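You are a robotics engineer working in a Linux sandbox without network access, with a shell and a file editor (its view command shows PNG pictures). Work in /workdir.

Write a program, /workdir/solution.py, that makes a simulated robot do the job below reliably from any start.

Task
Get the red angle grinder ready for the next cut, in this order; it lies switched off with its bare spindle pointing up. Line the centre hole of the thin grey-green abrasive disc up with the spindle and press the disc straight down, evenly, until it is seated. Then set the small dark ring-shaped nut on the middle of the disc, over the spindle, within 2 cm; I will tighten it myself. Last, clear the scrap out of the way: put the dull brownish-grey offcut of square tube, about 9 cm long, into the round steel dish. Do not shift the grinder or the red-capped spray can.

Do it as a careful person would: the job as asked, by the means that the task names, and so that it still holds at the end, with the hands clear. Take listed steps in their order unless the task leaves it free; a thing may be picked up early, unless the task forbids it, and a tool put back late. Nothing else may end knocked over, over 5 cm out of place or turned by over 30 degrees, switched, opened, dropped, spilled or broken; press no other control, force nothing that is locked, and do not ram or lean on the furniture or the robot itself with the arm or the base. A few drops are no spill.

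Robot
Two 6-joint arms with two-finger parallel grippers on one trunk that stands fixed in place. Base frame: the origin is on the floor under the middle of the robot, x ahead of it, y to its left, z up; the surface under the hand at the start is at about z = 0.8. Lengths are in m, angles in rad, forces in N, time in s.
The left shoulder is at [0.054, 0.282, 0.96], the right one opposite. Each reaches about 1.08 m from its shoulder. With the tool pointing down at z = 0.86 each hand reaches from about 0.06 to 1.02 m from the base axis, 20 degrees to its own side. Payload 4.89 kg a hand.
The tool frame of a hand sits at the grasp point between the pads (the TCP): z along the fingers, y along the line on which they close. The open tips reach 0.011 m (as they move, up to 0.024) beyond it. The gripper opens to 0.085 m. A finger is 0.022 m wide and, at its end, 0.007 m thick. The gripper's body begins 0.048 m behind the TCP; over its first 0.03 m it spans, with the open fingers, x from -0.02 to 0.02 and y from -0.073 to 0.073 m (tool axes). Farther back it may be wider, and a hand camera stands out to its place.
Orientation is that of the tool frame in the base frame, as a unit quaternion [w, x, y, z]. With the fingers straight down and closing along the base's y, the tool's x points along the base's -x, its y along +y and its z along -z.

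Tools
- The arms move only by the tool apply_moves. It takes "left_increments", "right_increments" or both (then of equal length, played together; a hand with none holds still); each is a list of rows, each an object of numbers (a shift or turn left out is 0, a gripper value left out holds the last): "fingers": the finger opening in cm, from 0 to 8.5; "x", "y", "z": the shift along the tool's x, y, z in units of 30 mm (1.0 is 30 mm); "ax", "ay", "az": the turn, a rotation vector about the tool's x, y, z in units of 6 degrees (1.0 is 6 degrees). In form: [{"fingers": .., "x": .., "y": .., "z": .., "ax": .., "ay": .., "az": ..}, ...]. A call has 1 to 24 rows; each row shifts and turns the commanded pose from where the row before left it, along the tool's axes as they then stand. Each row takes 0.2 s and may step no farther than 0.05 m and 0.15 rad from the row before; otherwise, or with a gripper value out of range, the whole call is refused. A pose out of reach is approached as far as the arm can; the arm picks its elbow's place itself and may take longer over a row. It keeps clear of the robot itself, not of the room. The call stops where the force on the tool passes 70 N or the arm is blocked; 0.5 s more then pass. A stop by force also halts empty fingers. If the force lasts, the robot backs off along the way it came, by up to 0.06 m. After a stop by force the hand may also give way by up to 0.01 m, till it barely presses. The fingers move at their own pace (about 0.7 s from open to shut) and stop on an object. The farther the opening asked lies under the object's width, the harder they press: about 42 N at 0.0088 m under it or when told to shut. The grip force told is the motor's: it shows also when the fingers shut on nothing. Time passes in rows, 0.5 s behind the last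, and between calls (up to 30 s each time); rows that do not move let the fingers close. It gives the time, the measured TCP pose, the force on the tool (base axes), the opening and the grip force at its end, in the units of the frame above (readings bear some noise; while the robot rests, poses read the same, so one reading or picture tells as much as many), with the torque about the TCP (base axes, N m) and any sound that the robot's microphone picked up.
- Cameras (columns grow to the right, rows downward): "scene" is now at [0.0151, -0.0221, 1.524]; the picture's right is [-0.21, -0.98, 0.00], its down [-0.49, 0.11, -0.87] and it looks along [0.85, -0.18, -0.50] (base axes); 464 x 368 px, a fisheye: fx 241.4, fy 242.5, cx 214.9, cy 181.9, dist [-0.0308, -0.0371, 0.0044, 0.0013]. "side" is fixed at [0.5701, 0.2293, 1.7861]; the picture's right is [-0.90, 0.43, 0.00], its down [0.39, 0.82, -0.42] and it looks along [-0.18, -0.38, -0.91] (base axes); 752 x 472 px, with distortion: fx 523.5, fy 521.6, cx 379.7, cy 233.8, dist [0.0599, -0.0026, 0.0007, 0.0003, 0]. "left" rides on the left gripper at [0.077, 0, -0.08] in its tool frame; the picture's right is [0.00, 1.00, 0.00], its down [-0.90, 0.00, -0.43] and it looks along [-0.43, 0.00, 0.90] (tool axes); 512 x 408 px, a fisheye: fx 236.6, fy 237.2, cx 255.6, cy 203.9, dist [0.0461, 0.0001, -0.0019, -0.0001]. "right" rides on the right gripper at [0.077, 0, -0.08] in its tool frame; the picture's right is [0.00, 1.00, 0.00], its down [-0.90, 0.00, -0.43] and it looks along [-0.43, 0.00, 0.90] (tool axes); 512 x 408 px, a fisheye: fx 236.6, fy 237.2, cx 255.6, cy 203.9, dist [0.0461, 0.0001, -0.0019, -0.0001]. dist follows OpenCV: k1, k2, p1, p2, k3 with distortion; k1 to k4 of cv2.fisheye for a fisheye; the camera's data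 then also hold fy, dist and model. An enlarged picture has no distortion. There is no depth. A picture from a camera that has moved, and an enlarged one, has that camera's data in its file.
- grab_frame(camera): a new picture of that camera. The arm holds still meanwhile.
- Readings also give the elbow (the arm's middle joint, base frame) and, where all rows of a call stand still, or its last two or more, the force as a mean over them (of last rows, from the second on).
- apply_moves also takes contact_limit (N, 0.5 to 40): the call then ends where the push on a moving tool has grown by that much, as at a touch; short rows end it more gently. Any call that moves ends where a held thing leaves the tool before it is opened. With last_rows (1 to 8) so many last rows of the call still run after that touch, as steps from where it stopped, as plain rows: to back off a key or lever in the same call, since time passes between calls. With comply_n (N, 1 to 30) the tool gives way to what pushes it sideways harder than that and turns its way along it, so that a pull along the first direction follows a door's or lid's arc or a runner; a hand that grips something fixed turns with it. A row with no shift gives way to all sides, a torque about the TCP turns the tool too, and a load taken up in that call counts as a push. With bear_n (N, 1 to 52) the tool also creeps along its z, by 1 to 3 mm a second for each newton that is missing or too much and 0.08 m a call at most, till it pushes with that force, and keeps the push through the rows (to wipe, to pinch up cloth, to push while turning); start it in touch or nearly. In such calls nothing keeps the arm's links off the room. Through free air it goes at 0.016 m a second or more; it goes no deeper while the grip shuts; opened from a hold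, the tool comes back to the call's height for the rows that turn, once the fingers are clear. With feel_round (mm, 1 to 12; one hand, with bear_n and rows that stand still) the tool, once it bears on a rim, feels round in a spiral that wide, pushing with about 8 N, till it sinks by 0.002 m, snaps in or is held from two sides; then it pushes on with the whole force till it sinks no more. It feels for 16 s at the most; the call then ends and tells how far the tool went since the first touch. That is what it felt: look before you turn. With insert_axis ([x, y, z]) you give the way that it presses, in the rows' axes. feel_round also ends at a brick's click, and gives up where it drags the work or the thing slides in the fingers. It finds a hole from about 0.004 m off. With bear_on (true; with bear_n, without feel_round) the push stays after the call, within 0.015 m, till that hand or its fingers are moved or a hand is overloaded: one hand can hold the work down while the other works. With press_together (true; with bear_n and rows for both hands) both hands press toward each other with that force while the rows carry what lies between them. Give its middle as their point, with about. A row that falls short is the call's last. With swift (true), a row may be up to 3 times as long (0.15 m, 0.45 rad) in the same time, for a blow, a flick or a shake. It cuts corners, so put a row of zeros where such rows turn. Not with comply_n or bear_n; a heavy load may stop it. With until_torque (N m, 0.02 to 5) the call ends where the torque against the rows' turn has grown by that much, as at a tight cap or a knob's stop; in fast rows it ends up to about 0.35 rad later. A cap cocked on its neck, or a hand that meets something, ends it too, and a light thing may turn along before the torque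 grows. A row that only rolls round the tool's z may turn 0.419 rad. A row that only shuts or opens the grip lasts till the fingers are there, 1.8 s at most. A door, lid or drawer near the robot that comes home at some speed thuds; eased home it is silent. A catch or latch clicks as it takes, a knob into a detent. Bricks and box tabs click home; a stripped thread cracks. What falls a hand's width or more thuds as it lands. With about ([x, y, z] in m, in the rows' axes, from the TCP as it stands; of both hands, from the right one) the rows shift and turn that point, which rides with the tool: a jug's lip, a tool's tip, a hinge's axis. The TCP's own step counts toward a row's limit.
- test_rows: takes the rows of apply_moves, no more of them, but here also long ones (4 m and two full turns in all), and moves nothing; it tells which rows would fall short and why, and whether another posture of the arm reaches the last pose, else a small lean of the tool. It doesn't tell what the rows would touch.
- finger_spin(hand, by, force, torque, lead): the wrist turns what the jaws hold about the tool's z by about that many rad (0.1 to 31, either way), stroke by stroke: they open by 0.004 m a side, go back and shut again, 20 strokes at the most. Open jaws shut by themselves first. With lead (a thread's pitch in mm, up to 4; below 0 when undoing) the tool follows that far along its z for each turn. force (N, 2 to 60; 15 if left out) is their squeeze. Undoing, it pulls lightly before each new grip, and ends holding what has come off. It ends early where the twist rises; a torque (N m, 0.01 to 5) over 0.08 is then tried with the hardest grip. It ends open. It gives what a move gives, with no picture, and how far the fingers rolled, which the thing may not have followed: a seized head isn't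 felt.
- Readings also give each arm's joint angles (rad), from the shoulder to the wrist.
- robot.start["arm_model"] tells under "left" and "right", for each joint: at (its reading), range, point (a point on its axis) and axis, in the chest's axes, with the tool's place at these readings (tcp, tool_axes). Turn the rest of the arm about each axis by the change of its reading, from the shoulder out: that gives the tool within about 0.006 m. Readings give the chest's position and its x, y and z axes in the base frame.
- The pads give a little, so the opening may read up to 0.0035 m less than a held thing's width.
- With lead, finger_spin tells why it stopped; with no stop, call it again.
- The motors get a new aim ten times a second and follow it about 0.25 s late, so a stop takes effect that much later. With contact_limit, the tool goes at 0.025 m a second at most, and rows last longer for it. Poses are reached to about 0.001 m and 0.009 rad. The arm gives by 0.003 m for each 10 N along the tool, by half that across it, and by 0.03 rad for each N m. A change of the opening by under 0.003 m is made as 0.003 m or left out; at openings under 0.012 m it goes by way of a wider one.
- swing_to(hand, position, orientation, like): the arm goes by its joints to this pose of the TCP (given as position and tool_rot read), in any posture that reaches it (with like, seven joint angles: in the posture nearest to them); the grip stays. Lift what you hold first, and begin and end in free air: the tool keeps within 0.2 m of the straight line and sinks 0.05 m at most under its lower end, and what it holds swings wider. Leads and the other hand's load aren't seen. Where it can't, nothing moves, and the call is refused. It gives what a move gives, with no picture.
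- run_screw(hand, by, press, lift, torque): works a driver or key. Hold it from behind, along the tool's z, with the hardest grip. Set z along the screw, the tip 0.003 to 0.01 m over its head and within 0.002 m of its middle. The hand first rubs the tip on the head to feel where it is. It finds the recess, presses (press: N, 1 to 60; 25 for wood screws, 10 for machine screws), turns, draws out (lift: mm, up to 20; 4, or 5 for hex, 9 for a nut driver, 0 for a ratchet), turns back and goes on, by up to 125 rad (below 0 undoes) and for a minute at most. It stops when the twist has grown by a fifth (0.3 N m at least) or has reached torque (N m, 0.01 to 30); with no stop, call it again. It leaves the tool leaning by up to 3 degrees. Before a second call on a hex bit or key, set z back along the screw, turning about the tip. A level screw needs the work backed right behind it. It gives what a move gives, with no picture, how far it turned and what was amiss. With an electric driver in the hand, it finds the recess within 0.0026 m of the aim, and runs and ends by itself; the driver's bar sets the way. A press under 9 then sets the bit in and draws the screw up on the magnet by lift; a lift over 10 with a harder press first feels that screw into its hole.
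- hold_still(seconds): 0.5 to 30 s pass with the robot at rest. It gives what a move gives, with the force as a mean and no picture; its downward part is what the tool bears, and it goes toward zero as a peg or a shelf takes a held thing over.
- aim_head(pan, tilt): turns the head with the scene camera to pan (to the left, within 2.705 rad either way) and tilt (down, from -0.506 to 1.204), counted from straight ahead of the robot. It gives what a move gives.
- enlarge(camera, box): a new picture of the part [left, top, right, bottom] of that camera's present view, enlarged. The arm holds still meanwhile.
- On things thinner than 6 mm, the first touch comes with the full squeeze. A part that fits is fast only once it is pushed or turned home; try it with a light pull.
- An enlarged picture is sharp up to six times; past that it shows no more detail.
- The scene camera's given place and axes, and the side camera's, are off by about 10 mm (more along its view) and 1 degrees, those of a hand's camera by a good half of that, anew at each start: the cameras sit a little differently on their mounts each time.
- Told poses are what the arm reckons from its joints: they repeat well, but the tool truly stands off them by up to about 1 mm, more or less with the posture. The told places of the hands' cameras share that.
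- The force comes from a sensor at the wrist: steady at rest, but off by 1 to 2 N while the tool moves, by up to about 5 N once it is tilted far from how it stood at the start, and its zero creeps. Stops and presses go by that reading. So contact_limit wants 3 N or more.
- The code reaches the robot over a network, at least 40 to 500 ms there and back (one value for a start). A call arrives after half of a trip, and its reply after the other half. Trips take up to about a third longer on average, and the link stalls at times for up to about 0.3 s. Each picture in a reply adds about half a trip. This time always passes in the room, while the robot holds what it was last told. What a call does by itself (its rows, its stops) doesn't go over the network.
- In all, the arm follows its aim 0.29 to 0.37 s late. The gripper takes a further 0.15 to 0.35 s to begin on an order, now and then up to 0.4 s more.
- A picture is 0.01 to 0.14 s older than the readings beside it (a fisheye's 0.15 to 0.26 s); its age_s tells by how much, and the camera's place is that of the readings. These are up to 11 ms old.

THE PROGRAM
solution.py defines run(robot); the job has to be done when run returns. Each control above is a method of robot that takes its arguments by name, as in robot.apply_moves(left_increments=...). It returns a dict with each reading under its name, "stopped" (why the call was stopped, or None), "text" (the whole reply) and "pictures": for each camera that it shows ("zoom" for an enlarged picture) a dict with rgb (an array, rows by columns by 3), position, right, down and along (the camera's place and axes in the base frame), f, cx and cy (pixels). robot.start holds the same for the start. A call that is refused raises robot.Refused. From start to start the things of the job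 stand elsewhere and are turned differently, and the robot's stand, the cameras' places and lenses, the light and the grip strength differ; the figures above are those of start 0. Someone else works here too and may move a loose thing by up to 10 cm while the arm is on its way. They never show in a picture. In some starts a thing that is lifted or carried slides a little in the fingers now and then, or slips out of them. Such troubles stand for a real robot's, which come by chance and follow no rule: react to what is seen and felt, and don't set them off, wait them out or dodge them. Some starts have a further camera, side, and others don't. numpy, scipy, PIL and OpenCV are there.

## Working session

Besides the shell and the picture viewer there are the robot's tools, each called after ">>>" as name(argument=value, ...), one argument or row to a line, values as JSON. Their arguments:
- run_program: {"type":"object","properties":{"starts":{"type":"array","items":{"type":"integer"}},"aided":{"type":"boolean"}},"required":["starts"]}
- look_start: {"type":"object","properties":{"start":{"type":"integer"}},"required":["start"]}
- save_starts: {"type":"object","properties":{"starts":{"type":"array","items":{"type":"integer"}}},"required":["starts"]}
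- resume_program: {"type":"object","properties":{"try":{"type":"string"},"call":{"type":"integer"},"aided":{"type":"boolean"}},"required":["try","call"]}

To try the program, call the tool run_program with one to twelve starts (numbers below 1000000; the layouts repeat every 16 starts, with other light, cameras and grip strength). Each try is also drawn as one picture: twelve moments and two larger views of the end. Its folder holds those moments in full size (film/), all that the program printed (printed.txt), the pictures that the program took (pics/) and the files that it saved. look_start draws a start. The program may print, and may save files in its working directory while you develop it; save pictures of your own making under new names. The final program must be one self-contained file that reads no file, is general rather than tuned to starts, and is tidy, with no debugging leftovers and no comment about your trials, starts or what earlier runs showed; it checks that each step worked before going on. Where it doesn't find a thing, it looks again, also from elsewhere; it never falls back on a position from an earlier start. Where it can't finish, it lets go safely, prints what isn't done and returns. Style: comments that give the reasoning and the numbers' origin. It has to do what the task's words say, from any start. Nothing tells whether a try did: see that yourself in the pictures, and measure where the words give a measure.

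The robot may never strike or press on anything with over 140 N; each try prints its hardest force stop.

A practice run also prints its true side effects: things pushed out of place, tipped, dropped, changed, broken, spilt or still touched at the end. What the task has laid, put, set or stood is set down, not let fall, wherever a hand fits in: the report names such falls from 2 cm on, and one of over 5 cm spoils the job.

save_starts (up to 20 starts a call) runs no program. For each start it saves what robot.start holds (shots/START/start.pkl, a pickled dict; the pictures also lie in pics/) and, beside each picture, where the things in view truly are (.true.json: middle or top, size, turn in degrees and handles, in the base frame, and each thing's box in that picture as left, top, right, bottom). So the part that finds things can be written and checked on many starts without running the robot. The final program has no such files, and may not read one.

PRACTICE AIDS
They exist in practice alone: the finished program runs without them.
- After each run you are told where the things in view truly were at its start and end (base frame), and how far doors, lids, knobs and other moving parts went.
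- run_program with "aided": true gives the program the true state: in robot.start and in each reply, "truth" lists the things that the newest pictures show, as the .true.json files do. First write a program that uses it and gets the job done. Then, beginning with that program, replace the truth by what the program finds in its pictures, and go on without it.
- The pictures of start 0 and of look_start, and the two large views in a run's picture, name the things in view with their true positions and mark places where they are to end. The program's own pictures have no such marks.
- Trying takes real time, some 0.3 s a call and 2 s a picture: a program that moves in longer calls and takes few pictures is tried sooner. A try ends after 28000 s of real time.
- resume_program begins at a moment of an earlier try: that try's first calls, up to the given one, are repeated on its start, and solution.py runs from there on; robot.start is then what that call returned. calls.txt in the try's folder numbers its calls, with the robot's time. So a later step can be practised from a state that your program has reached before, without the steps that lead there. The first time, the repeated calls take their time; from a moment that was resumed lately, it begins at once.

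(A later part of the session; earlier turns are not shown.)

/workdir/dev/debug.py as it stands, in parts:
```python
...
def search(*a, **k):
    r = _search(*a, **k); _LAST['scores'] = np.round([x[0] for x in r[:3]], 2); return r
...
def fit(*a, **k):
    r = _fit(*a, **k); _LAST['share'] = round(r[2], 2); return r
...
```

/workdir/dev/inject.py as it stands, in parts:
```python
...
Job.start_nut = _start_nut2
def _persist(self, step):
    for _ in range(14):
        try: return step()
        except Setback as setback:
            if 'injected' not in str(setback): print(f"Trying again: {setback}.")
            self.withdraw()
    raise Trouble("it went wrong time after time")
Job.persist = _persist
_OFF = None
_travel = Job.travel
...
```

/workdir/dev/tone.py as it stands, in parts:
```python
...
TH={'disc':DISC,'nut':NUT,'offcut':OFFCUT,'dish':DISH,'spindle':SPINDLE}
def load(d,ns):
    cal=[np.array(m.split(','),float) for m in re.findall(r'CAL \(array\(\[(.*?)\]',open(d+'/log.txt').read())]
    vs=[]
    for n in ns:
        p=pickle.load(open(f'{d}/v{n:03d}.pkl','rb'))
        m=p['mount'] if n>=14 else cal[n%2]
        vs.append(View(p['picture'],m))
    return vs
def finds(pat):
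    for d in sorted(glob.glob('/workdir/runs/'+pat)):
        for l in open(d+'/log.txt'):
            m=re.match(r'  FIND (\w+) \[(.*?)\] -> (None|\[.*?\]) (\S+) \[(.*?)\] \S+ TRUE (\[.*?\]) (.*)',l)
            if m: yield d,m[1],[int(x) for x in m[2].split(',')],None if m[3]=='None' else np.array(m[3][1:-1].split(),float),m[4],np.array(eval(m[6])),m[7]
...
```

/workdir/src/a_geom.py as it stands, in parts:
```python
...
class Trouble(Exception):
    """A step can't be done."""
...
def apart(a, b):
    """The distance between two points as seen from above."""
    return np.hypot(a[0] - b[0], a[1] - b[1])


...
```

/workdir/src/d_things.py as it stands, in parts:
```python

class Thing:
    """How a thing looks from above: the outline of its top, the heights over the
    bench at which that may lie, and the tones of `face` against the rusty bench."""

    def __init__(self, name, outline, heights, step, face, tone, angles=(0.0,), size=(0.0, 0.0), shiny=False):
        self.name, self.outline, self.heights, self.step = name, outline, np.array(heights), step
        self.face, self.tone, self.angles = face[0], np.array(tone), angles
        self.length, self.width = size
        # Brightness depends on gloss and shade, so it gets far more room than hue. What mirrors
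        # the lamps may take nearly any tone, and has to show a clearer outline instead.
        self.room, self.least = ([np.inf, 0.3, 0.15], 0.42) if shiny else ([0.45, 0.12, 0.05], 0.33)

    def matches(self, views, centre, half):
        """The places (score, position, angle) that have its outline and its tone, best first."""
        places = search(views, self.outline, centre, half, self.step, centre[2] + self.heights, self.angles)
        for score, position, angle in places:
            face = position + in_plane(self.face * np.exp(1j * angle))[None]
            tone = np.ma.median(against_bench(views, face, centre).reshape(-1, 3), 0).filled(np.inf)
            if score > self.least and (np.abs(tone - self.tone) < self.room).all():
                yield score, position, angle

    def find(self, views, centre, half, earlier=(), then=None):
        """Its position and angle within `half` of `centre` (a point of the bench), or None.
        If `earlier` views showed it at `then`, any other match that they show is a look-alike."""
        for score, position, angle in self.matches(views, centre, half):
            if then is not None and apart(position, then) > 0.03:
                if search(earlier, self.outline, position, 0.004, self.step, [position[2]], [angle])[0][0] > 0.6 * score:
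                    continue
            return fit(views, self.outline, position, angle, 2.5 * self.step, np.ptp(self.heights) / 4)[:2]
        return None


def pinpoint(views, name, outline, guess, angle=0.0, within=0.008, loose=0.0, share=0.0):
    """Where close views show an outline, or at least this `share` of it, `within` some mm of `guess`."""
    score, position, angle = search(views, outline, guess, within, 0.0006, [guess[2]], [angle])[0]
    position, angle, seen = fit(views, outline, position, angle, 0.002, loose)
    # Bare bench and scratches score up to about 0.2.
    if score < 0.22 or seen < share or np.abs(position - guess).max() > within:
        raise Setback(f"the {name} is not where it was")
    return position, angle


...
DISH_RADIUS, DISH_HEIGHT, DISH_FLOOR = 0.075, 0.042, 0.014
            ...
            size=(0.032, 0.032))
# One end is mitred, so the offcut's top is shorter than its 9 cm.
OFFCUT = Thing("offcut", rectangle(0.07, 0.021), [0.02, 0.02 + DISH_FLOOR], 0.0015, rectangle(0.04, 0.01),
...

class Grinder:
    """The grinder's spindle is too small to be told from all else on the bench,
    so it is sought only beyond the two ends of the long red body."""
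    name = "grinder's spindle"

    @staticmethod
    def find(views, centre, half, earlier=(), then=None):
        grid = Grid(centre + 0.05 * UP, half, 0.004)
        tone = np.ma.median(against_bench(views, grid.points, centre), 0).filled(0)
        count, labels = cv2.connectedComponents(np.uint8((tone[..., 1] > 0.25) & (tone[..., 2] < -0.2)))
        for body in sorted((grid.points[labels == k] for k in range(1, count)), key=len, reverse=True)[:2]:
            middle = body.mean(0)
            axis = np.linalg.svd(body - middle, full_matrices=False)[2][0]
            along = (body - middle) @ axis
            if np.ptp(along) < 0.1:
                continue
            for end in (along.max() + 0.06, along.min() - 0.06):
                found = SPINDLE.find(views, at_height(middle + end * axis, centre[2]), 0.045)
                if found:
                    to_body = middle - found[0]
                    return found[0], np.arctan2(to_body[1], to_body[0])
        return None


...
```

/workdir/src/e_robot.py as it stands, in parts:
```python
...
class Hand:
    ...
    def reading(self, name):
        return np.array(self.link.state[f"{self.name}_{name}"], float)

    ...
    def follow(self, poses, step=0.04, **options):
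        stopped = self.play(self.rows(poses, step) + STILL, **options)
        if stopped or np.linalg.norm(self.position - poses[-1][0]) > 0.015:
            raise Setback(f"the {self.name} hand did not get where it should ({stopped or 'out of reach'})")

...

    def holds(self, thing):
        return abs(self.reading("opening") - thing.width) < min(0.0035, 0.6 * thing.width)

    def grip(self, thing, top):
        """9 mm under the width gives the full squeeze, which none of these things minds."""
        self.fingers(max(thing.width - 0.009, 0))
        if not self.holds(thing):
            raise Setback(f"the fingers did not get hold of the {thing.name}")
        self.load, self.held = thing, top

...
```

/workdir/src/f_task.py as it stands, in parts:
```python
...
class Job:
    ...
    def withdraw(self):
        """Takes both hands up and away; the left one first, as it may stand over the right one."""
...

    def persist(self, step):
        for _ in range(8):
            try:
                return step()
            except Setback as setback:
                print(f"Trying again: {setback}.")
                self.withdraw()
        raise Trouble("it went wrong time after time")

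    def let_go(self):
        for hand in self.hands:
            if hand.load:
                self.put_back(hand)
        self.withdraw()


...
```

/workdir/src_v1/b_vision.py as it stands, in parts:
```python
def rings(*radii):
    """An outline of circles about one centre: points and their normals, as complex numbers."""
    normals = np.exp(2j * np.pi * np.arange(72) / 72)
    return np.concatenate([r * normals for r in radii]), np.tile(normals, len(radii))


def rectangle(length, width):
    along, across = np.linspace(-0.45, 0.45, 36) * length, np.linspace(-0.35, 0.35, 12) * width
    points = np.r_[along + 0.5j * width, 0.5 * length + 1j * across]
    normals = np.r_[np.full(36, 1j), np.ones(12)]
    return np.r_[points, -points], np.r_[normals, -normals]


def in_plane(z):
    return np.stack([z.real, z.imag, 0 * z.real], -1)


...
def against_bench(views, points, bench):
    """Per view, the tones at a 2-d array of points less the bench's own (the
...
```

```bash
cd /workdir; cat > dev/fp2.py <<'EOF'
import sys; exec(open('/workdir/dev/tone.py').read().split("if __name__")[0])
from multiprocessing import Pool
def line(a,b,n,normal): return np.linspace(a,b,n), np.full(n,normal+0j)
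def score(vs,o,p,a,w=0.0015): return search(vs,o,p,w,0.0015,[p[2]],[a])[0][0]
def work(d):
    out=[]; first={}; ov=None
    for _,name,ns,pos,ang,true,tilt in finds(d.split('/')[-1]):
        if name!='offcut': continue
        th=TH[name]; vs=load(d,ns)
        if len(ns)>3: ov=vs; first[name]=pos; c=np.array([0.55,0,0.8]); half=0.4
        else:
            p=pickle.load(open(f'{d}/v{ns[1]:03d}.pkl','rb'))['tool'][0]; c=np.array([p[0]-0.12,p[1],0.8]); half=0.22
        for sc,p,a in th.matches(vs,c,half):
            if sc<0.4: continue
            real=apart(p,true)<0.045
            e=score(ov,th.outline,p,a,0.004)/sc if len(ns)==3 and apart(p,first[name])>0.03 else 0
            sides=[score(vs,line(-0.03+s*0.0105j,0.03+s*0.0105j,30,1j),p,a) for s in(-1,1)]
            ext=[max(score(vs,line(k*0.062+s*0.0105j,k*0.09+s*0.0105j,20,1j),p,a) for s in(-1,1)) for k in(-1,1)]
            ends=[score(vs,line(k*0.035-0.007j,k*0.035+0.007j,10,1),p,a) for k in(-1,1)]
            face=p+in_plane(th.face*np.exp(1j*a))[None]
            t=[np.ma.median(against_bench(v,face,c).reshape(-1,3),0).filled(0) for v in (vs,ov)]
            out.append((d[-11:],ns[0],tilt,real,apart(p,true),sc,e,min(sides),max(ext),max(ends),*(t[0]-t[1]),*p))
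    return out
ds=sorted(sum((glob.glob('/workdir/runs/'+p) for p in sys.argv[1:]),[]))
with Pool(2) as P: R=sum(P.map(work,ds),[])
pickle.dump(R,open('/tmp/fp2.pkl','wb'))
EOF
timeout 570 python3 dev/fp2.py '025*1?' '02[789]*' '030*'; python3 - <<'EOF'
import pickle,numpy as np
np.set_printoptions(precision=2,suppress=True,linewidth=200)
R=pickle.load(open('/tmp/fp2.pkl','rb'))
best={}
for r in R:
    if r[3] and ((r[0],r[1]) not in best): best[r[0],r[1]]=r
T=np.array([r[5:] for r in best.values()]); F=np.array([r[5:] for r in R if not r[3]])
print('cols: score ratio minside maxext maxend dtone')
print('true',len(T),'\n',np.sort(T,0)[[0,1,2,len(T)//2,-3,-2,-1],:8])
print('false',len(F),'\n',np.sort(F,0)[[0,1,2,len(F)//2,-3,-2,-1],:8])
k=(F[:,3]<0.45)&(F[:,2]>0.4); print(k.sum()); print(F[k][np.argsort(-F[k][:,0])][:25])
EOF
```

```text
cols: score ratio minside maxext maxend dtone
true 63 
 [[ 0.53 -0.04  0.42 -0.22  0.46 -0.13 -0.13 -0.02]
 [ 0.53 -0.01  0.44 -0.22  0.55 -0.13 -0.13 -0.02]
 [ 0.54  0.    0.44 -0.21  0.56 -0.1  -0.11 -0.02]
 [ 0.78  0.    0.69  0.04  0.69 -0.02  0.    0.  ]
 [ 0.84  0.19  0.77  0.4   0.79  0.18  0.02  0.02]
 [ 0.85  0.2   0.77  0.45  0.82  0.26  0.02  0.02]
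 [ 0.85  0.28  0.78  0.56  0.84  0.32  0.03  0.02]]
false 121 
 [[ 0.4   0.    0.05  0.   -0.09 -0.51 -0.68 -0.01]
 [ 0.4   0.03  0.07  0.01 -0.08 -0.11 -0.66 -0.01]
 [ 0.4   0.11  0.17  0.01 -0.08 -0.1  -0.65 -0.01]
 [ 0.47  0.51  0.51  0.72  0.33  0.69 -0.01  0.  ]
 [ 0.61  0.73  0.68  0.86  0.76  1.58  0.06  0.36]
 [ 0.65  0.75  0.68  0.86  0.84  1.6   0.06  0.36]
 [ 0.67  0.82  0.69  0.86  0.85  1.6   0.08  0.36]]
11
[[ 0.67  0.32  0.4   0.05  0.37  0.02 -0.42  0.3   0.38  0.18  0.83]
 [ 0.65  0.32  0.41  0.09  0.35  0.1  -0.52  0.31  0.38  0.18  0.83]
 [ 0.57  0.37  0.41  0.12  0.55  0.07 -0.58  0.34  0.39  0.19  0.83]
 [ 0.53  0.24  0.52  0.44  0.51  1.12  0.04  0.01  0.21  0.16  0.83]
 [ 0.52  0.62  0.41  0.43  0.33  0.1  -0.65  0.36  0.38  0.2   0.83]
 [ 0.5   0.29  0.48  0.24  0.6   1.05  0.03  0.01  0.2   0.16  0.83]
 [ 0.5   0.22  0.47  0.01  0.33  0.   -0.19  0.07  0.4  -0.17  0.83]
 [ 0.47  0.24  0.54  0.   -0.08  0.06 -0.18  0.06  0.41 -0.18  0.83]
 [ 0.47  0.24  0.56  0.01 -0.04  0.13 -0.18  0.06  0.41 -0.18  0.83]
 [ 0.41  0.67  0.47  0.1   0.01  0.02  0.02 -0.    0.21 -0.48  0.83]
 [ 0.41  0.53  0.58  0.01 -0.09 -0.05 -0.01 -0.01  0.32 -0.33  0.82]]
```

```bash
cd /workdir; python3 - <<'EOF'
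def sub(path, old, new, count=1):
    s=open(path).read()
    assert s.count(old)>=1, (path, old)
    assert s.count(old)==1 or count!=1, (path, old, s.count(old))
    open(path,'w').write(s.replace(old,new))
def cut(path, a, b, new):
    s=open(path).read(); i=s.index(a); j=s.index(b,i); open(path,'w').write(s[:i]+new+s[j:])
e='src/e_robot.py'; f='src/f_task.py'; d='src/d_things.py'
cut(d,'class Thing:','def pinpoint(','''class Thing:
    """How a thing looks from above: the outline of its top, the heights over the bench at which
    that may lie, the `least` score it must reach, and the tones of `face` against the rusty bench.
    Brightness depends on gloss and shade, so it gets far more `room` than hue."""

    def __init__(self, name, outline, heights, step, face, tone,
                 room=(0.45, 0.12, 0.05), least=0.33, angles=(0.0,), size=(0.0, 0.0)):
        self.name, self.outline, self.heights, self.step = name, outline, np.array(heights), step
        self.face, self.tone, self.room, self.least, self.angles = face[0], np.array(tone), room, least, angles
        self.length, self.width = size

    def find(self, views, centre, half, earlier=(), then=None):
        """Its position and angle within `half` of `centre` (a point of the bench), or None.
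        If `earlier` views showed it at `then`, whatever else they show of its outline is a look-alike."""
        places = search(views, self.outline, centre, half, self.step, centre[2] + self.heights, self.angles)
        for score, position, angle in places:
            face = position + in_plane(self.face * np.exp(1j * angle))[None]
            tone = np.ma.median(against_bench(views, face, centre).reshape(-1, 3), 0).filled(np.inf)
            if score < self.least or not (np.abs(tone - self.tone) < self.room).all():
                continue
            if then is not None and apart(position, then) > 0.03:
                before = search(earlier, self.outline, position, 0.004, self.step, [position[2]], [angle])[0][0]
                if before > score / 3:
                    continue
            return fit(views, self.outline, position, angle, 2.5 * self.step, np.ptp(self.heights) / 4)[:2]
        return None


''')
cut(d,'# One end is mitred','class Grinder','''# One end is mitred, so the offcut's top is shorter than its 9 cm. Any one straight edge scores up to 0.38.
OFFCUT = Thing("offcut", rectangle(0.07, 0.021), [0.02, 0.02 + DISH_FLOOR], 0.0015, rectangle(0.04, 0.01),
               (0.15, -0.15, 0.015), least=0.48, angles=np.radians(np.arange(0, 180, 6)), size=(0.092, 0.022))
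# What mirrors the lamps may take nearly any tone, and has to show a clearer outline instead.
DISH = Thing("dish", rings(DISH_RADIUS - 0.001), [DISH_HEIGHT], 0.002, rings(0.04), (0.35, -0.16, 0.03),
             room=(np.inf, 0.3, 0.15), least=0.42)


''')
cut(e,'    def holds(self','    def grip(self','''    def holds(self, thing):
        """The pads give by up to 3.5 mm; under 1 mm the fingers are empty."""
        return self.reading("opening") > max(thing.width - 0.0035, 0.001)

''')
sub(e,'''        if not self.holds(thing):
            raise''','''        if not self.holds(thing) or self.reading("opening") > thing.width + 0.002:
            raise''')
cut(f,'    def persist(self','    def let_go(self','''    def persist(self, step):
        for attempt in range(8):
            try:
                if attempt:
                    self.withdraw()
                return step()
            except Setback as setback:
                print(f"Setback: {setback}.")
        raise Trouble("it went wrong time after time")

''')
sub(e,'''did not get where it should ({stopped or 'out of reach'})")''','''{'was stopped' if stopped else 'fell short'} on its way")''')
s=open('dev/inject.py').read()
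i=s.index('def _persist'); j=s.index('Job.persist = _persist')
open('dev/inject.py','w').write(s[:i]+'''def _persist(self, step):
    for attempt in range(14):
        try:
            if attempt: self.withdraw()
            return step()
        except Setback as setback:
            if 'injected' not in str(setback): print(f"Setback: {setback}.")
    raise Trouble("it went wrong time after time")
'''+s[j:])
EOF
./build.sh
```

```text
1159 solution.py
```

>>> run_program(
  starts=[20,21,22,23,24,25,26,27],
  aided=true,
)

```text
start 20: the program ran to its end; ended at 414 s after 200 calls; force stops 0; side effects: none; picture: runs/031_start20/film.png
truly, at the start (base frame, m): grinder spindle middle [0.443, 0.176, 0.874], turned to -0.0 degrees (shut 0.0, open 360.0); knurled flange nut middle [0.5, 0.04, 0.804], turned 90.0 degrees; spare abrasive disc middle [0.62, -0.1, 1.0], turned 90.0 degrees; dull tube offcut middle [0.35, -0.014, 0.81], turned 90.0 degrees; steel parts dish middle [0.33, -0.2, 0.821], turned 90.0 degrees; marked wedge middle [0.615, 0.319, 0.838], turned 152.0 degrees; lid middle [0.62, -0.1, 0.973], turned 90.0 degrees; spindle lock button middle [0.474, 0.173, 0.842], slid to -0.0 (shut 0.0, open 0.004); welded chair frame middle [0.676, 0.276, 0.813], turned 138.0 degrees; earth clamp middle [0.677, -0.385, 0.909], turned 96.0 degrees; spray can middle [0.62, -0.1, 0.889], turned 90.0 degrees; earth clamp lever middle [0.682, -0.433, 0.926], turned to -0.3 degrees (shut -4.0, open 36.0); tape hook middle [0.518, -0.244, 0.818], slid to -0.0 (shut 0.0, open 1.0); tape measure middle [0.471, -0.218, 0.818], turned 113.0 degrees; grinder switch middle [0.344, 0.214, 0.831], slid to 0.0 (shut 0.0, open 0.013); angle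 grinder middle [0.321, 0.181, 0.835], turned -3.0 degrees
truly, at the end (base frame, m): grinder spindle middle [0.444, 0.173, 0.875], turned to -8.4 degrees (shut 0.0, open 360.0); knurled flange nut middle [0.444, 0.173, 0.882], turned -107.0 degrees; spare abrasive disc middle [0.444, 0.173, 0.877], turned 128.0 degrees; dull tube offcut middle [0.331, -0.206, 0.824], turned 90.0 degrees; steel parts dish middle [0.33, -0.2, 0.821], turned 90.0 degrees; lid middle [0.62, -0.1, 0.973], turned 90.0 degrees; earth clamp middle [0.675, -0.385, 0.903], turned 96.0 degrees; earth clamp lever middle [0.68, -0.433, 0.92], turned to -0.3 degrees (shut -4.0, open 36.0); marked wedge middle [0.615, 0.319, 0.838], turned 152.0 degrees; tape lock middle [0.479, -0.253, 0.818], slid to 0.0 (shut 0.0, open 0.012); spindle lock button middle [0.476, 0.172, 0.842], slid to -0.0 (shut 0.0, open 0.004); tape measure middle [0.471, -0.218, 0.818], turned 113.0 degrees; spray can middle [0.62, -0.1, 0.889], turned 90.0 degrees; grinder switch middle [0.346, 0.213, 0.832], slid to 0.0 (shut 0.0, open 0.013); angle grinder middle [0.323, 0.18, 0.834], turned -3.0 degrees; welded chair frame middle [0.676, 0.276, 0.813], turned 138.0 degrees
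truly, parts that move: grinder spindle turns from 0 (shut) to 360 (open) degrees: -0 at the start, -8.4 to -0 on the way, -8.4 at the end; spindle lock button slides from 0 (shut) to 4 (open) mm: -0 at the start, -0 to -0 on the way, -0 at the end; earth clamp lever turns from -4 (shut) to 36 (open) degrees: -0.3 at the start, -0.3 to -0.3 on the way, -0.3 at the end; tape hook slides from 0 (shut) to 1000 (open) mm: -0 at the start, -0 to -0 on the way, -0 at the end; grinder switch slides from 0 (shut) to 13 (open) mm: 0 at the start, 0 to 0 on the way, 0 at the end; tape lock slides from 0 (shut) to 12 (open) mm: 0 at the start, 0 to 0 on the way, 0 at the end; mains switch turns from 0 (shut) to 90 (open) degrees: 90 at the start, 90 to 90 on the way, 90 at the end; long tube tail turns from -30 (shut) to 90 (open) degrees: -0 at the start, -0 to -0 on the way, -0 at the end
The disc is seated, the nut lies loose on it, and the offcut is in the dish.

start 21: the program ran to its end; ended at 472 s after 198 calls; force stops 0; side effects: none; picture: runs/031_start21/film.png
truly, at the start (base frame, m): grinder spindle middle [0.542, 0.175, 0.875], turned to -0.0 degrees (shut 0.0, open 360.0); knurled flange nut middle [0.6, 0.04, 0.804], turned 90.0 degrees; spare abrasive disc middle [0.72, -0.1, 1.0], turned 90.0 degrees; dull tube offcut middle [0.45, -0.014, 0.81], turned 90.0 degrees; steel parts dish middle [0.43, -0.2, 0.821], turned 90.0 degrees; lid middle [0.72, -0.1, 0.973], turned 90.0 degrees; grinder switch middle [0.444, 0.213, 0.83], slid to 0.0 (shut 0.0, open 0.013); angle grinder middle [0.421, 0.181, 0.834], turned -3.0 degrees; marked wedge middle [0.715, 0.319, 0.838], turned 152.0 degrees; tape measure middle [0.571, -0.218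, 0.818], turned 113.0 degrees; wrist strap middle [0.544, -0.106, 0.803]; spray can middle [0.72, -0.1, 0.889], turned 90.0 degrees
truly, at the end (base frame, m): grinder spindle middle [0.543, 0.172, 0.875], turned to -82.5 degrees (shut 0.0, open 360.0); knurled flange nut middle [0.543, 0.172, 0.882], turned 166.0 degrees; spare abrasive disc middle [0.543, 0.172, 0.877], turned 49.0 degrees; dull tube offcut middle [0.429, -0.201, 0.824], turned 90.0 degrees; steel parts dish middle [0.43, -0.2, 0.821], turned 90.0 degrees; grinder switch middle [0.446, 0.214, 0.832], slid to -0.0 (shut 0.0, open 0.013); tape measure middle [0.571, -0.218, 0.818], turned 113.0 degrees; lid middle [0.72, -0.1, 0.973], turned 90.0 degrees; angle grinder middle [0.422, 0.182, 0.834], turned -5.0 degrees; marked wedge middle [0.715, 0.319, 0.838], turned 152.0 degrees; earth clamp middle [0.777, -0.385, 0.909], turned 96.0 degrees; earth clamp lever middle [0.783, -0.433, 0.926], turned to -0.3 degrees (shut -4.0, open 36.0); combination square middle [0.466, -0.46, 0.809], turned 164.0 degrees; rule lock nut middle [0.474, -0.487, 0.812], turned to 0.0 degrees (shut 0.0, open 120.0); spray can middle [0.72, -0.1, 0.889], turned 90.0 degrees; wrist strap middle [0.544, -0.106, 0.803]
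truly, parts that move: grinder spindle turns from 0 (shut) to 360 (open) degrees: -0 at the start, -82.8 to -0 on the way, -82.5 at the end; grinder switch slides from 0 (shut) to 13 (open) mm: 0 at the start, 0 to 0 on the way, -0 at the end; earth clamp lever turns from -4 (shut) to 36 (open) degrees: -0.3 at the start, -0.3 to -0.3 on the way, -0.3 at the end; tape hook slides from 0 (shut) to 1000 (open) mm: -0 at the start, -0 to -0 on the way, -0 at the end; tape lock slides from 0 (shut) to 12 (open) mm: 0 at the start, 0 to 0 on the way, 0 at the end; spindle lock button slides from 0 (shut) to 4 (open) mm: -0 at the start, -0 to -0 on the way, -0 at the end; mains switch turns from 0 (shut) to 90 (open) degrees: 90 at the start, 90 to 90 on the way, 90 at the end; long tube tail turns from -30 (shut) to 90 (open) degrees: -0 at the start, -0 to -0 on the way, -0 at the end
The disc is seated, the nut lies loose on it, and the offcut is in the dish.

start 22: the program ran to its end; ended at 521 s after 218 calls; force stops 0; side effects: none; picture: runs/031_start22/film.png
truly, at the start (base frame, m): grinder spindle middle [0.492, 0.175, 0.875], turned to -0.0 degrees (shut 0.0, open 360.0); knurled flange nut middle [0.55, 0.04, 0.804], turned 90.0 degrees; spare abrasive disc middle [0.67, -0.1, 1.0], turned 90.0 degrees; dull tube offcut middle [0.4, -0.014, 0.81], turned 90.0 degrees; steel parts dish middle [0.38, -0.2, 0.821], turned 90.0 degrees; lid middle [0.67, -0.1, 0.973], turned 90.0 degrees; grinder switch middle [0.394, 0.213, 0.83], slid to 0.0 (shut 0.0, open 0.013); angle grinder middle [0.371, 0.181, 0.834], turned -3.0 degrees; marked wedge middle [0.665, 0.319, 0.838], turned 152.0 degrees; tape measure middle [0.521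, -0.218, 0.818], turned 113.0 degrees; earth clamp middle [0.727, -0.385, 0.909], turned 96.0 degrees; spray can middle [0.67, -0.1, 0.889], turned 90.0 degrees; earth clamp lever middle [0.733, -0.433, 0.926], turned to -0.3 degrees (shut -4.0, open 36.0); wrist strap middle [0.494, -0.106, 0.803]
truly, at the end (base frame, m): grinder spindle middle [0.492, 0.175, 0.875], turned to -196.9 degrees (shut 0.0, open 360.0); knurled flange nut middle [0.492, 0.175, 0.882], turned 41.0 degrees; spare abrasive disc middle [0.492, 0.175, 0.877], turned -61.0 degrees; dull tube offcut middle [0.379, -0.2, 0.824], turned 90.0 degrees; steel parts dish middle [0.38, -0.2, 0.821], turned 90.0 degrees; lid middle [0.67, -0.1, 0.973], turned 90.0 degrees; tape lock middle [0.529, -0.253, 0.818], slid to 0.0 (shut 0.0, open 0.012); earth clamp middle [0.727, -0.385, 0.909], turned 96.0 degrees; tape measure middle [0.521, -0.218, 0.818], turned 113.0 degrees; marked wedge middle [0.665, 0.319, 0.838], turned 152.0 degrees; earth clamp lever middle [0.733, -0.433, 0.926], turned to -0.3 degrees (shut -4.0, open 36.0); grinder switch middle [0.393, 0.212, 0.832], slid to -0.0 (shut 0.0, open 0.013); angle grinder middle [0.371, 0.179, 0.834], turned -2.0 degrees; spray can middle [0.67, -0.1, 0.889], turned 90.0 degrees; combination square middle [0.416, -0.46, 0.809], turned 164.0 degrees; rule lock nut middle [0.424, -0.487, 0.812], turned to 0.0 degrees (shut 0.0, open 120.0)
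truly, parts that move: grinder spindle turns from 0 (shut) to 360 (open) degrees: -0 at the start, -197.2 to 0.1 on the way, -196.9 at the end; grinder switch slides from 0 (shut) to 13 (open) mm: 0 at the start, 0 to 0 on the way, -0 at the end; earth clamp lever turns from -4 (shut) to 36 (open) degrees: -0.3 at the start, -0.3 to -0.3 on the way, -0.3 at the end; spindle lock button slides from 0 (shut) to 4 (open) mm: -0 at the start, -0 to -0 on the way, -0 at the end; tape lock slides from 0 (shut) to 12 (open) mm: 0 at the start, 0 to 0 on the way, 0 at the end; tape hook slides from 0 (shut) to 1000 (open) mm: -0 at the start, -0 to -0 on the way, -0 at the end; rule lock nut turns from 0 (shut) to 120 (open) degrees: 0 at the start, 0 to 0 on the way, 0 at the end; mains switch turns from 0 (shut) to 90 (open) degrees: 90 at the start, 90 to 90 on the way, 90 at the end
Setback: the nut is not where it was.
The disc is seated, the nut lies loose on it, and the offcut is in the dish.

start 23: the program ran to its end; ended at 367 s after 182 calls; force stops 0; side effects: none; picture: runs/031_start23/film.png
truly, at the start (base frame, m): grinder spindle middle [0.443, 0.176, 0.874], turned to -0.0 degrees (shut 0.0, open 360.0); knurled flange nut middle [0.5, 0.04, 0.804], turned 90.0 degrees; spare abrasive disc middle [0.62, -0.1, 1.0], turned 90.0 degrees; dull tube offcut middle [0.35, -0.014, 0.81], turned 90.0 degrees; steel parts dish middle [0.33, -0.2, 0.821], turned 90.0 degrees; lid middle [0.62, -0.1, 0.973], turned 90.0 degrees; earth clamp middle [0.677, -0.385, 0.909], turned 96.0 degrees; tape measure middle [0.471, -0.218, 0.818], turned 113.0 degrees; spray can middle [0.62, -0.1, 0.889], turned 90.0 degrees; earth clamp lever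 middle [0.682, -0.433, 0.926], turned to -0.3 degrees (shut -4.0, open 36.0); spindle lock button middle [0.474, 0.173, 0.842], slid to -0.0 (shut 0.0, open 0.004); marked wedge middle [0.615, 0.319, 0.838], turned 152.0 degrees; wrist strap middle [0.444, -0.106, 0.803]; grinder switch middle [0.344, 0.214, 0.831], slid to 0.0 (shut 0.0, open 0.013); angle grinder middle [0.321, 0.181, 0.835], turned -3.0 degrees; combination square middle [0.366, -0.46, 0.809], turned 164.0 degrees
truly, at the end (base frame, m): grinder spindle middle [0.444, 0.173, 0.875], turned to -8.8 degrees (shut 0.0, open 360.0); knurled flange nut middle [0.444, 0.173, 0.883], turned 60.0 degrees; spare abrasive disc middle [0.444, 0.173, 0.877], turned 119.0 degrees; dull tube offcut middle [0.329, -0.201, 0.824], turned 89.0 degrees; steel parts dish middle [0.33, -0.2, 0.821], turned 90.0 degrees; lid middle [0.62, -0.1, 0.973], turned 90.0 degrees; earth clamp middle [0.675, -0.385, 0.903], turned 96.0 degrees; earth clamp lever middle [0.68, -0.433, 0.92], turned to -0.3 degrees (shut -4.0, open 36.0); marked wedge middle [0.615, 0.319, 0.838], turned 152.0 degrees; tape lock middle [0.479, -0.253, 0.818], slid to 0.0 (shut 0.0, open 0.012); spindle lock button middle [0.476, 0.172, 0.842], slid to -0.0 (shut 0.0, open 0.004); tape measure middle [0.471, -0.218, 0.818], turned 113.0 degrees; spray can middle [0.62, -0.1, 0.889], turned 90.0 degrees; grinder switch middle [0.346, 0.213, 0.832], slid to 0.0 (shut 0.0, open 0.013); angle grinder middle [0.323, 0.18, 0.834], turned -3.0 degrees; welded chair frame middle [0.676, 0.276, 0.813], turned 138.0 degrees
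truly, parts that move: grinder spindle turns from 0 (shut) to 360 (open) degrees: -0 at the start, -8.8 to -0 on the way, -8.8 at the end; earth clamp lever turns from -4 (shut) to 36 (open) degrees: -0.3 at the start, -0.3 to -0.3 on the way, -0.3 at the end; spindle lock button slides from 0 (shut) to 4 (open) mm: -0 at the start, -0 to -0 on the way, -0 at the end; grinder switch slides from 0 (shut) to 13 (open) mm: 0 at the start, 0 to 0 on the way, 0 at the end; tape hook slides from 0 (shut) to 1000 (open) mm: -0 at the start, -0 to -0 on the way, -0 at the end; tape lock slides from 0 (shut) to 12 (open) mm: 0 at the start, 0 to 0 on the way, 0 at the end; mains switch turns from 0 (shut) to 90 (open) degrees: 90 at the start, 90 to 90 on the way, 90 at the end; long tube tail turns from -30 (shut) to 90 (open) degrees: -0 at the start, -0 to -0 on the way, -0 at the end
The disc is seated, the nut lies loose on it, and the offcut is in the dish.

start 24: the program ran to its end; ended at 441 s after 196 calls; force stops 0; side effects: none; picture: runs/031_start24/film.png
truly, at the start (base frame, m): grinder spindle middle [0.542, 0.175, 0.875], turned to -0.0 degrees (shut 0.0, open 360.0); knurled flange nut middle [0.6, 0.04, 0.804], turned 90.0 degrees; spare abrasive disc middle [0.72, -0.1, 1.0], turned 90.0 degrees; dull tube offcut middle [0.45, -0.014, 0.81], turned 90.0 degrees; steel parts dish middle [0.43, -0.2, 0.821], turned 90.0 degrees; spindle lock button middle [0.574, 0.173, 0.842], slid to -0.0 (shut 0.0, open 0.004); lid middle [0.72, -0.1, 0.973], turned 90.0 degrees; angle grinder middle [0.421, 0.181, 0.834], turned -3.0 degrees; grinder switch middle [0.444, 0.213, 0.83], slid to 0.0 (shut 0.0, open 0.013); tape measure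 middle [0.571, -0.218, 0.818], turned 113.0 degrees; marked wedge middle [0.715, 0.319, 0.838], turned 152.0 degrees; wrist strap middle [0.544, -0.106, 0.803]; tape lock middle [0.579, -0.253, 0.818], slid to 0.0 (shut 0.0, open 0.012); spray can middle [0.72, -0.1, 0.889], turned 90.0 degrees
truly, at the end (base frame, m): grinder spindle middle [0.543, 0.171, 0.875], turned to -31.2 degrees (shut 0.0, open 360.0); knurled flange nut middle [0.543, 0.171, 0.882], turned -143.0 degrees; spare abrasive disc middle [0.543, 0.171, 0.877], turned 100.0 degrees; dull tube offcut middle [0.43, -0.196, 0.824], turned 89.0 degrees; steel parts dish middle [0.43, -0.2, 0.821], turned 90.0 degrees; grinder switch middle [0.446, 0.213, 0.832], slid to -0.0 (shut 0.0, open 0.013); tape lock middle [0.579, -0.253, 0.818], slid to 0.0 (shut 0.0, open 0.012); spindle lock button middle [0.574, 0.169, 0.842], slid to -0.0 (shut 0.0, open 0.004); tape measure middle [0.571, -0.218, 0.818], turned 113.0 degrees; lid middle [0.72, -0.1, 0.973], turned 90.0 degrees; angle grinder middle [0.421, 0.181, 0.834], turned -4.0 degrees; marked wedge middle [0.715, 0.319, 0.838], turned 152.0 degrees; earth clamp middle [0.777, -0.385, 0.909], turned 96.0 degrees; earth clamp lever middle [0.783, -0.433, 0.926], turned to -0.3 degrees (shut -4.0, open 36.0); combination square middle [0.466, -0.46, 0.809], turned 164.0 degrees; rule lock nut middle [0.474, -0.487, 0.812], turned to 0.0 degrees (shut 0.0, open 120.0)
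truly, parts that move: grinder spindle turns from 0 (shut) to 360 (open) degrees: -0 at the start, -32.2 to -0 on the way, -31.2 at the end; spindle lock button slides from 0 (shut) to 4 (open) mm: -0 at the start, -0 to -0 on the way, -0 at the end; grinder switch slides from 0 (shut) to 13 (open) mm: 0 at the start, 0 to 0 on the way, -0 at the end; tape lock slides from 0 (shut) to 12 (open) mm: 0 at the start, 0 to 0 on the way, 0 at the end; earth clamp lever turns from -4 (shut) to 36 (open) degrees: -0.3 at the start, -0.3 to -0.3 on the way, -0.3 at the end; tape hook slides from 0 (shut) to 1000 (open) mm: -0 at the start, -0 to -0 on the way, -0 at the end; mains switch turns from 0 (shut) to 90 (open) degrees: 90 at the start, 90 to 90 on the way, 90 at the end; long tube tail turns from -30 (shut) to 90 (open) degrees: -0 at the start, -0 to -0 on the way, -0 at the end
The disc is seated, the nut lies loose on it, and the offcut is in the dish.

start 25: the program ran to its end; ended at 386 s after 195 calls; force stops 0; side effects: none; picture: runs/031_start25/film.png
truly, at the start (base frame, m): grinder spindle middle [0.492, 0.175, 0.875], turned to -0.0 degrees (shut 0.0, open 360.0); knurled flange nut middle [0.55, 0.04, 0.804], turned 90.0 degrees; spare abrasive disc middle [0.67, -0.1, 1.0], turned 90.0 degrees; dull tube offcut middle [0.4, -0.014, 0.81], turned 90.0 degrees; steel parts dish middle [0.38, -0.2, 0.821], turned 90.0 degrees; lid middle [0.67, -0.1, 0.973], turned 90.0 degrees; angle grinder middle [0.371, 0.181, 0.834], turned -3.0 degrees; grinder switch middle [0.394, 0.213, 0.83], slid to 0.0 (shut 0.0, open 0.013); marked wedge middle [0.665, 0.319, 0.838], turned 152.0 degrees; tape measure middle [0.521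, -0.218, 0.818], turned 113.0 degrees; spray can middle [0.67, -0.1, 0.889], turned 90.0 degrees; wrist strap middle [0.494, -0.106, 0.803]; welded chair frame middle [0.726, 0.276, 0.813], turned 138.0 degrees
truly, at the end (base frame, m): grinder spindle middle [0.493, 0.172, 0.875], turned to -21.8 degrees (shut 0.0, open 360.0); knurled flange nut middle [0.493, 0.171, 0.882], turned -126.0 degrees; spare abrasive disc middle [0.493, 0.172, 0.877], turned 107.0 degrees; dull tube offcut middle [0.379, -0.196, 0.824], turned 89.0 degrees; steel parts dish middle [0.38, -0.2, 0.821], turned 90.0 degrees; lid middle [0.67, -0.1, 0.973], turned 90.0 degrees; tape lock middle [0.529, -0.253, 0.818], slid to 0.0 (shut 0.0, open 0.012); earth clamp middle [0.727, -0.385, 0.909], turned 96.0 degrees; marked wedge middle [0.665, 0.319, 0.838], turned 152.0 degrees; tape measure middle [0.521, -0.218, 0.818], turned 113.0 degrees; earth clamp lever middle [0.733, -0.433, 0.926], turned to -0.3 degrees (shut -4.0, open 36.0); grinder switch middle [0.395, 0.213, 0.832], slid to -0.0 (shut 0.0, open 0.013); angle grinder middle [0.371, 0.181, 0.834], turned -4.0 degrees; spray can middle [0.67, -0.1, 0.889], turned 90.0 degrees; combination square middle [0.416, -0.46, 0.809], turned 164.0 degrees; rule lock nut middle [0.424, -0.487, 0.812], turned to 0.0 degrees (shut 0.0, open 120.0)
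truly, parts that move: grinder spindle turns from 0 (shut) to 360 (open) degrees: -0 at the start, -21.9 to 0.6 on the way, -21.8 at the end; grinder switch slides from 0 (shut) to 13 (open) mm: 0 at the start, 0 to 0 on the way, -0 at the end; earth clamp lever turns from -4 (shut) to 36 (open) degrees: -0.3 at the start, -0.3 to -0.3 on the way, -0.3 at the end; spindle lock button slides from 0 (shut) to 4 (open) mm: -0 at the start, -0 to -0 on the way, -0 at the end; tape hook slides from 0 (shut) to 1000 (open) mm: -0 at the start, -0 to -0 on the way, -0 at the end; tape lock slides from 0 (shut) to 12 (open) mm: 0 at the start, 0 to 0 on the way, 0 at the end; mains switch turns from 0 (shut) to 90 (open) degrees: 90 at the start, 90 to 90 on the way, 90 at the end; long tube tail turns from -30 (shut) to 90 (open) degrees: -0 at the start, -0 to -0 on the way, -0 at the end
The disc is seated, the nut lies loose on it, and the offcut is in the dish.

start 26: the program ran to its end; ended at 426 s after 194 calls; force stops 0; side effects: none; picture: runs/031_start26/film.png
truly, at the start (base frame, m): grinder spindle middle [0.443, 0.176, 0.874], turned to -0.0 degrees (shut 0.0, open 360.0); knurled flange nut middle [0.5, 0.04, 0.804], turned 90.0 degrees; spare abrasive disc middle [0.62, -0.1, 1.0], turned 90.0 degrees; dull tube offcut middle [0.35, -0.014, 0.81], turned 90.0 degrees; steel parts dish middle [0.33, -0.2, 0.821], turned 90.0 degrees; lid middle [0.62, -0.1, 0.973], turned 90.0 degrees; marked wedge middle [0.615, 0.319, 0.838], turned 152.0 degrees; angle grinder middle [0.321, 0.181, 0.835], turned -3.0 degrees; grinder switch middle [0.344, 0.214, 0.831], slid to 0.0 (shut 0.0, open 0.013); welded chair frame middle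 [0.676, 0.276, 0.813], turned 138.0 degrees; spray can middle [0.62, -0.1, 0.889], turned 90.0 degrees; tape measure middle [0.471, -0.218, 0.818], turned 113.0 degrees; tape hook middle [0.518, -0.244, 0.818], slid to -0.0 (shut 0.0, open 1.0); wrist strap middle [0.444, -0.106, 0.803]
truly, at the end (base frame, m): grinder spindle middle [0.444, 0.173, 0.875], turned to -29.7 degrees (shut 0.0, open 360.0); knurled flange nut middle [0.444, 0.173, 0.882], turned -139.0 degrees; spare abrasive disc middle [0.444, 0.173, 0.877], turned 97.0 degrees; dull tube offcut middle [0.329, -0.2, 0.824], turned 90.0 degrees; steel parts dish middle [0.33, -0.2, 0.821], turned 90.0 degrees; lid middle [0.62, -0.1, 0.973], turned 90.0 degrees; earth clamp middle [0.675, -0.385, 0.903], turned 96.0 degrees; earth clamp lever middle [0.68, -0.433, 0.92], turned to -0.3 degrees (shut -4.0, open 36.0); marked wedge middle [0.615, 0.319, 0.838], turned 152.0 degrees; tape lock middle [0.479, -0.253, 0.818], slid to 0.0 (shut 0.0, open 0.012); spindle lock button middle [0.476, 0.172, 0.842], slid to -0.0 (shut 0.0, open 0.004); tape measure middle [0.471, -0.218, 0.818], turned 113.0 degrees; spray can middle [0.62, -0.1, 0.889], turned 90.0 degrees; grinder switch middle [0.346, 0.213, 0.832], slid to 0.0 (shut 0.0, open 0.013); angle grinder middle [0.323, 0.18, 0.834], turned -3.0 degrees; welded chair frame middle [0.676, 0.276, 0.813], turned 138.0 degrees
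truly, parts that move: grinder spindle turns from 0 (shut) to 360 (open) degrees: -0 at the start, -30.8 to 4 on the way, -29.7 at the end; grinder switch slides from 0 (shut) to 13 (open) mm: 0 at the start, 0 to 0 on the way, 0 at the end; tape hook slides from 0 (shut) to 1000 (open) mm: -0 at the start, -0 to -0 on the way, -0 at the end; earth clamp lever turns from -4 (shut) to 36 (open) degrees: -0.3 at the start, -0.3 to -0.3 on the way, -0.3 at the end; spindle lock button slides from 0 (shut) to 4 (open) mm: -0 at the start, -0 to -0 on the way, -0 at the end; tape lock slides from 0 (shut) to 12 (open) mm: 0 at the start, 0 to 0 on the way, 0 at the end; mains switch turns from 0 (shut) to 90 (open) degrees: 90 at the start, 90 to 90 on the way, 90 at the end; long tube tail turns from -30 (shut) to 90 (open) degrees: -0 at the start, -0 to -0 on the way, -0 at the end
The disc is seated, the nut lies loose on it, and the offcut is in the dish.

start 27: the program ran to its end; ended at 481 s after 228 calls; force stops 0; side effects: none; picture: runs/031_start27/film.png
truly, at the start (base frame, m): grinder spindle middle [0.492, 0.175, 0.875], turned to -0.0 degrees (shut 0.0, open 360.0); knurled flange nut middle [0.55, 0.04, 0.804], turned 90.0 degrees; spare abrasive disc middle [0.67, -0.1, 1.0], turned 90.0 degrees; dull tube offcut middle [0.4, -0.014, 0.81], turned 90.0 degrees; steel parts dish middle [0.38, -0.2, 0.821], turned 90.0 degrees; lid middle [0.67, -0.1, 0.973], turned 90.0 degrees; angle grinder middle [0.371, 0.181, 0.834], turned -3.0 degrees; tape measure middle [0.521, -0.218, 0.818], turned 113.0 degrees; grinder switch middle [0.394, 0.213, 0.83], slid to 0.0 (shut 0.0, open 0.013); earth clamp middle [0.727, -0.385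, 0.909], turned 96.0 degrees; spray can middle [0.67, -0.1, 0.889], turned 90.0 degrees; earth clamp lever middle [0.733, -0.433, 0.926], turned to -0.3 degrees (shut -4.0, open 36.0); wrist strap middle [0.494, -0.106, 0.803]; combination square middle [0.416, -0.46, 0.809], turned 164.0 degrees; rule lock nut middle [0.424, -0.487, 0.812], turned to 0.0 degrees (shut 0.0, open 120.0); marked wedge middle [0.665, 0.319, 0.838], turned 152.0 degrees
truly, at the end (base frame, m): grinder spindle middle [0.493, 0.172, 0.875], turned to -48.2 degrees (shut 0.0, open 360.0); knurled flange nut middle [0.493, 0.172, 0.882], turned -155.0 degrees; spare abrasive disc middle [0.493, 0.172, 0.877], turned 80.0 degrees; dull tube offcut middle [0.379, -0.201, 0.824], turned 90.0 degrees; steel parts dish middle [0.38, -0.2, 0.821], turned 90.0 degrees; lid middle [0.67, -0.1, 0.973], turned 90.0 degrees; tape lock middle [0.529, -0.253, 0.818], slid to 0.0 (shut 0.0, open 0.012); spindle lock button middle [0.525, 0.17, 0.842], slid to -0.0 (shut 0.0, open 0.004); earth clamp middle [0.727, -0.385, 0.909], turned 96.0 degrees; tape measure middle [0.521, -0.218, 0.818], turned 113.0 degrees; marked wedge middle [0.665, 0.319, 0.838], turned 152.0 degrees; earth clamp lever middle [0.733, -0.433, 0.926], turned to -0.3 degrees (shut -4.0, open 36.0); grinder switch middle [0.396, 0.214, 0.832], slid to -0.0 (shut 0.0, open 0.013); angle grinder middle [0.372, 0.182, 0.834], turned -4.0 degrees; spray can middle [0.67, -0.1, 0.889], turned 90.0 degrees; combination square middle [0.416, -0.46, 0.809], turned 164.0 degrees
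truly, parts that move: grinder spindle turns from 0 (shut) to 360 (open) degrees: -0 at the start, -48.2 to -0 on the way, -48.2 at the end; grinder switch slides from 0 (shut) to 13 (open) mm: 0 at the start, 0 to 0 on the way, -0 at the end; earth clamp lever turns from -4 (shut) to 36 (open) degrees: -0.3 at the start, -0.3 to -0.3 on the way, -0.3 at the end; rule lock nut turns from 0 (shut) to 120 (open) degrees: 0 at the start, 0 to 0 on the way, 0 at the end; spindle lock button slides from 0 (shut) to 4 (open) mm: -0 at the start, -0 to -0 on the way, -0 at the end; tape hook slides from 0 (shut) to 1000 (open) mm: -0 at the start, -0 to -0 on the way, -0 at the end; tape lock slides from 0 (shut) to 12 (open) mm: 0 at the start, 0 to 0 on the way, 0 at the end; mains switch turns from 0 (shut) to 90 (open) degrees: 90 at the start, 90 to 90 on the way, 90 at the end
Setback: the nut does not go down the thread.
The disc is seated, the nut lies loose on it, and the offcut is in the dish.
```

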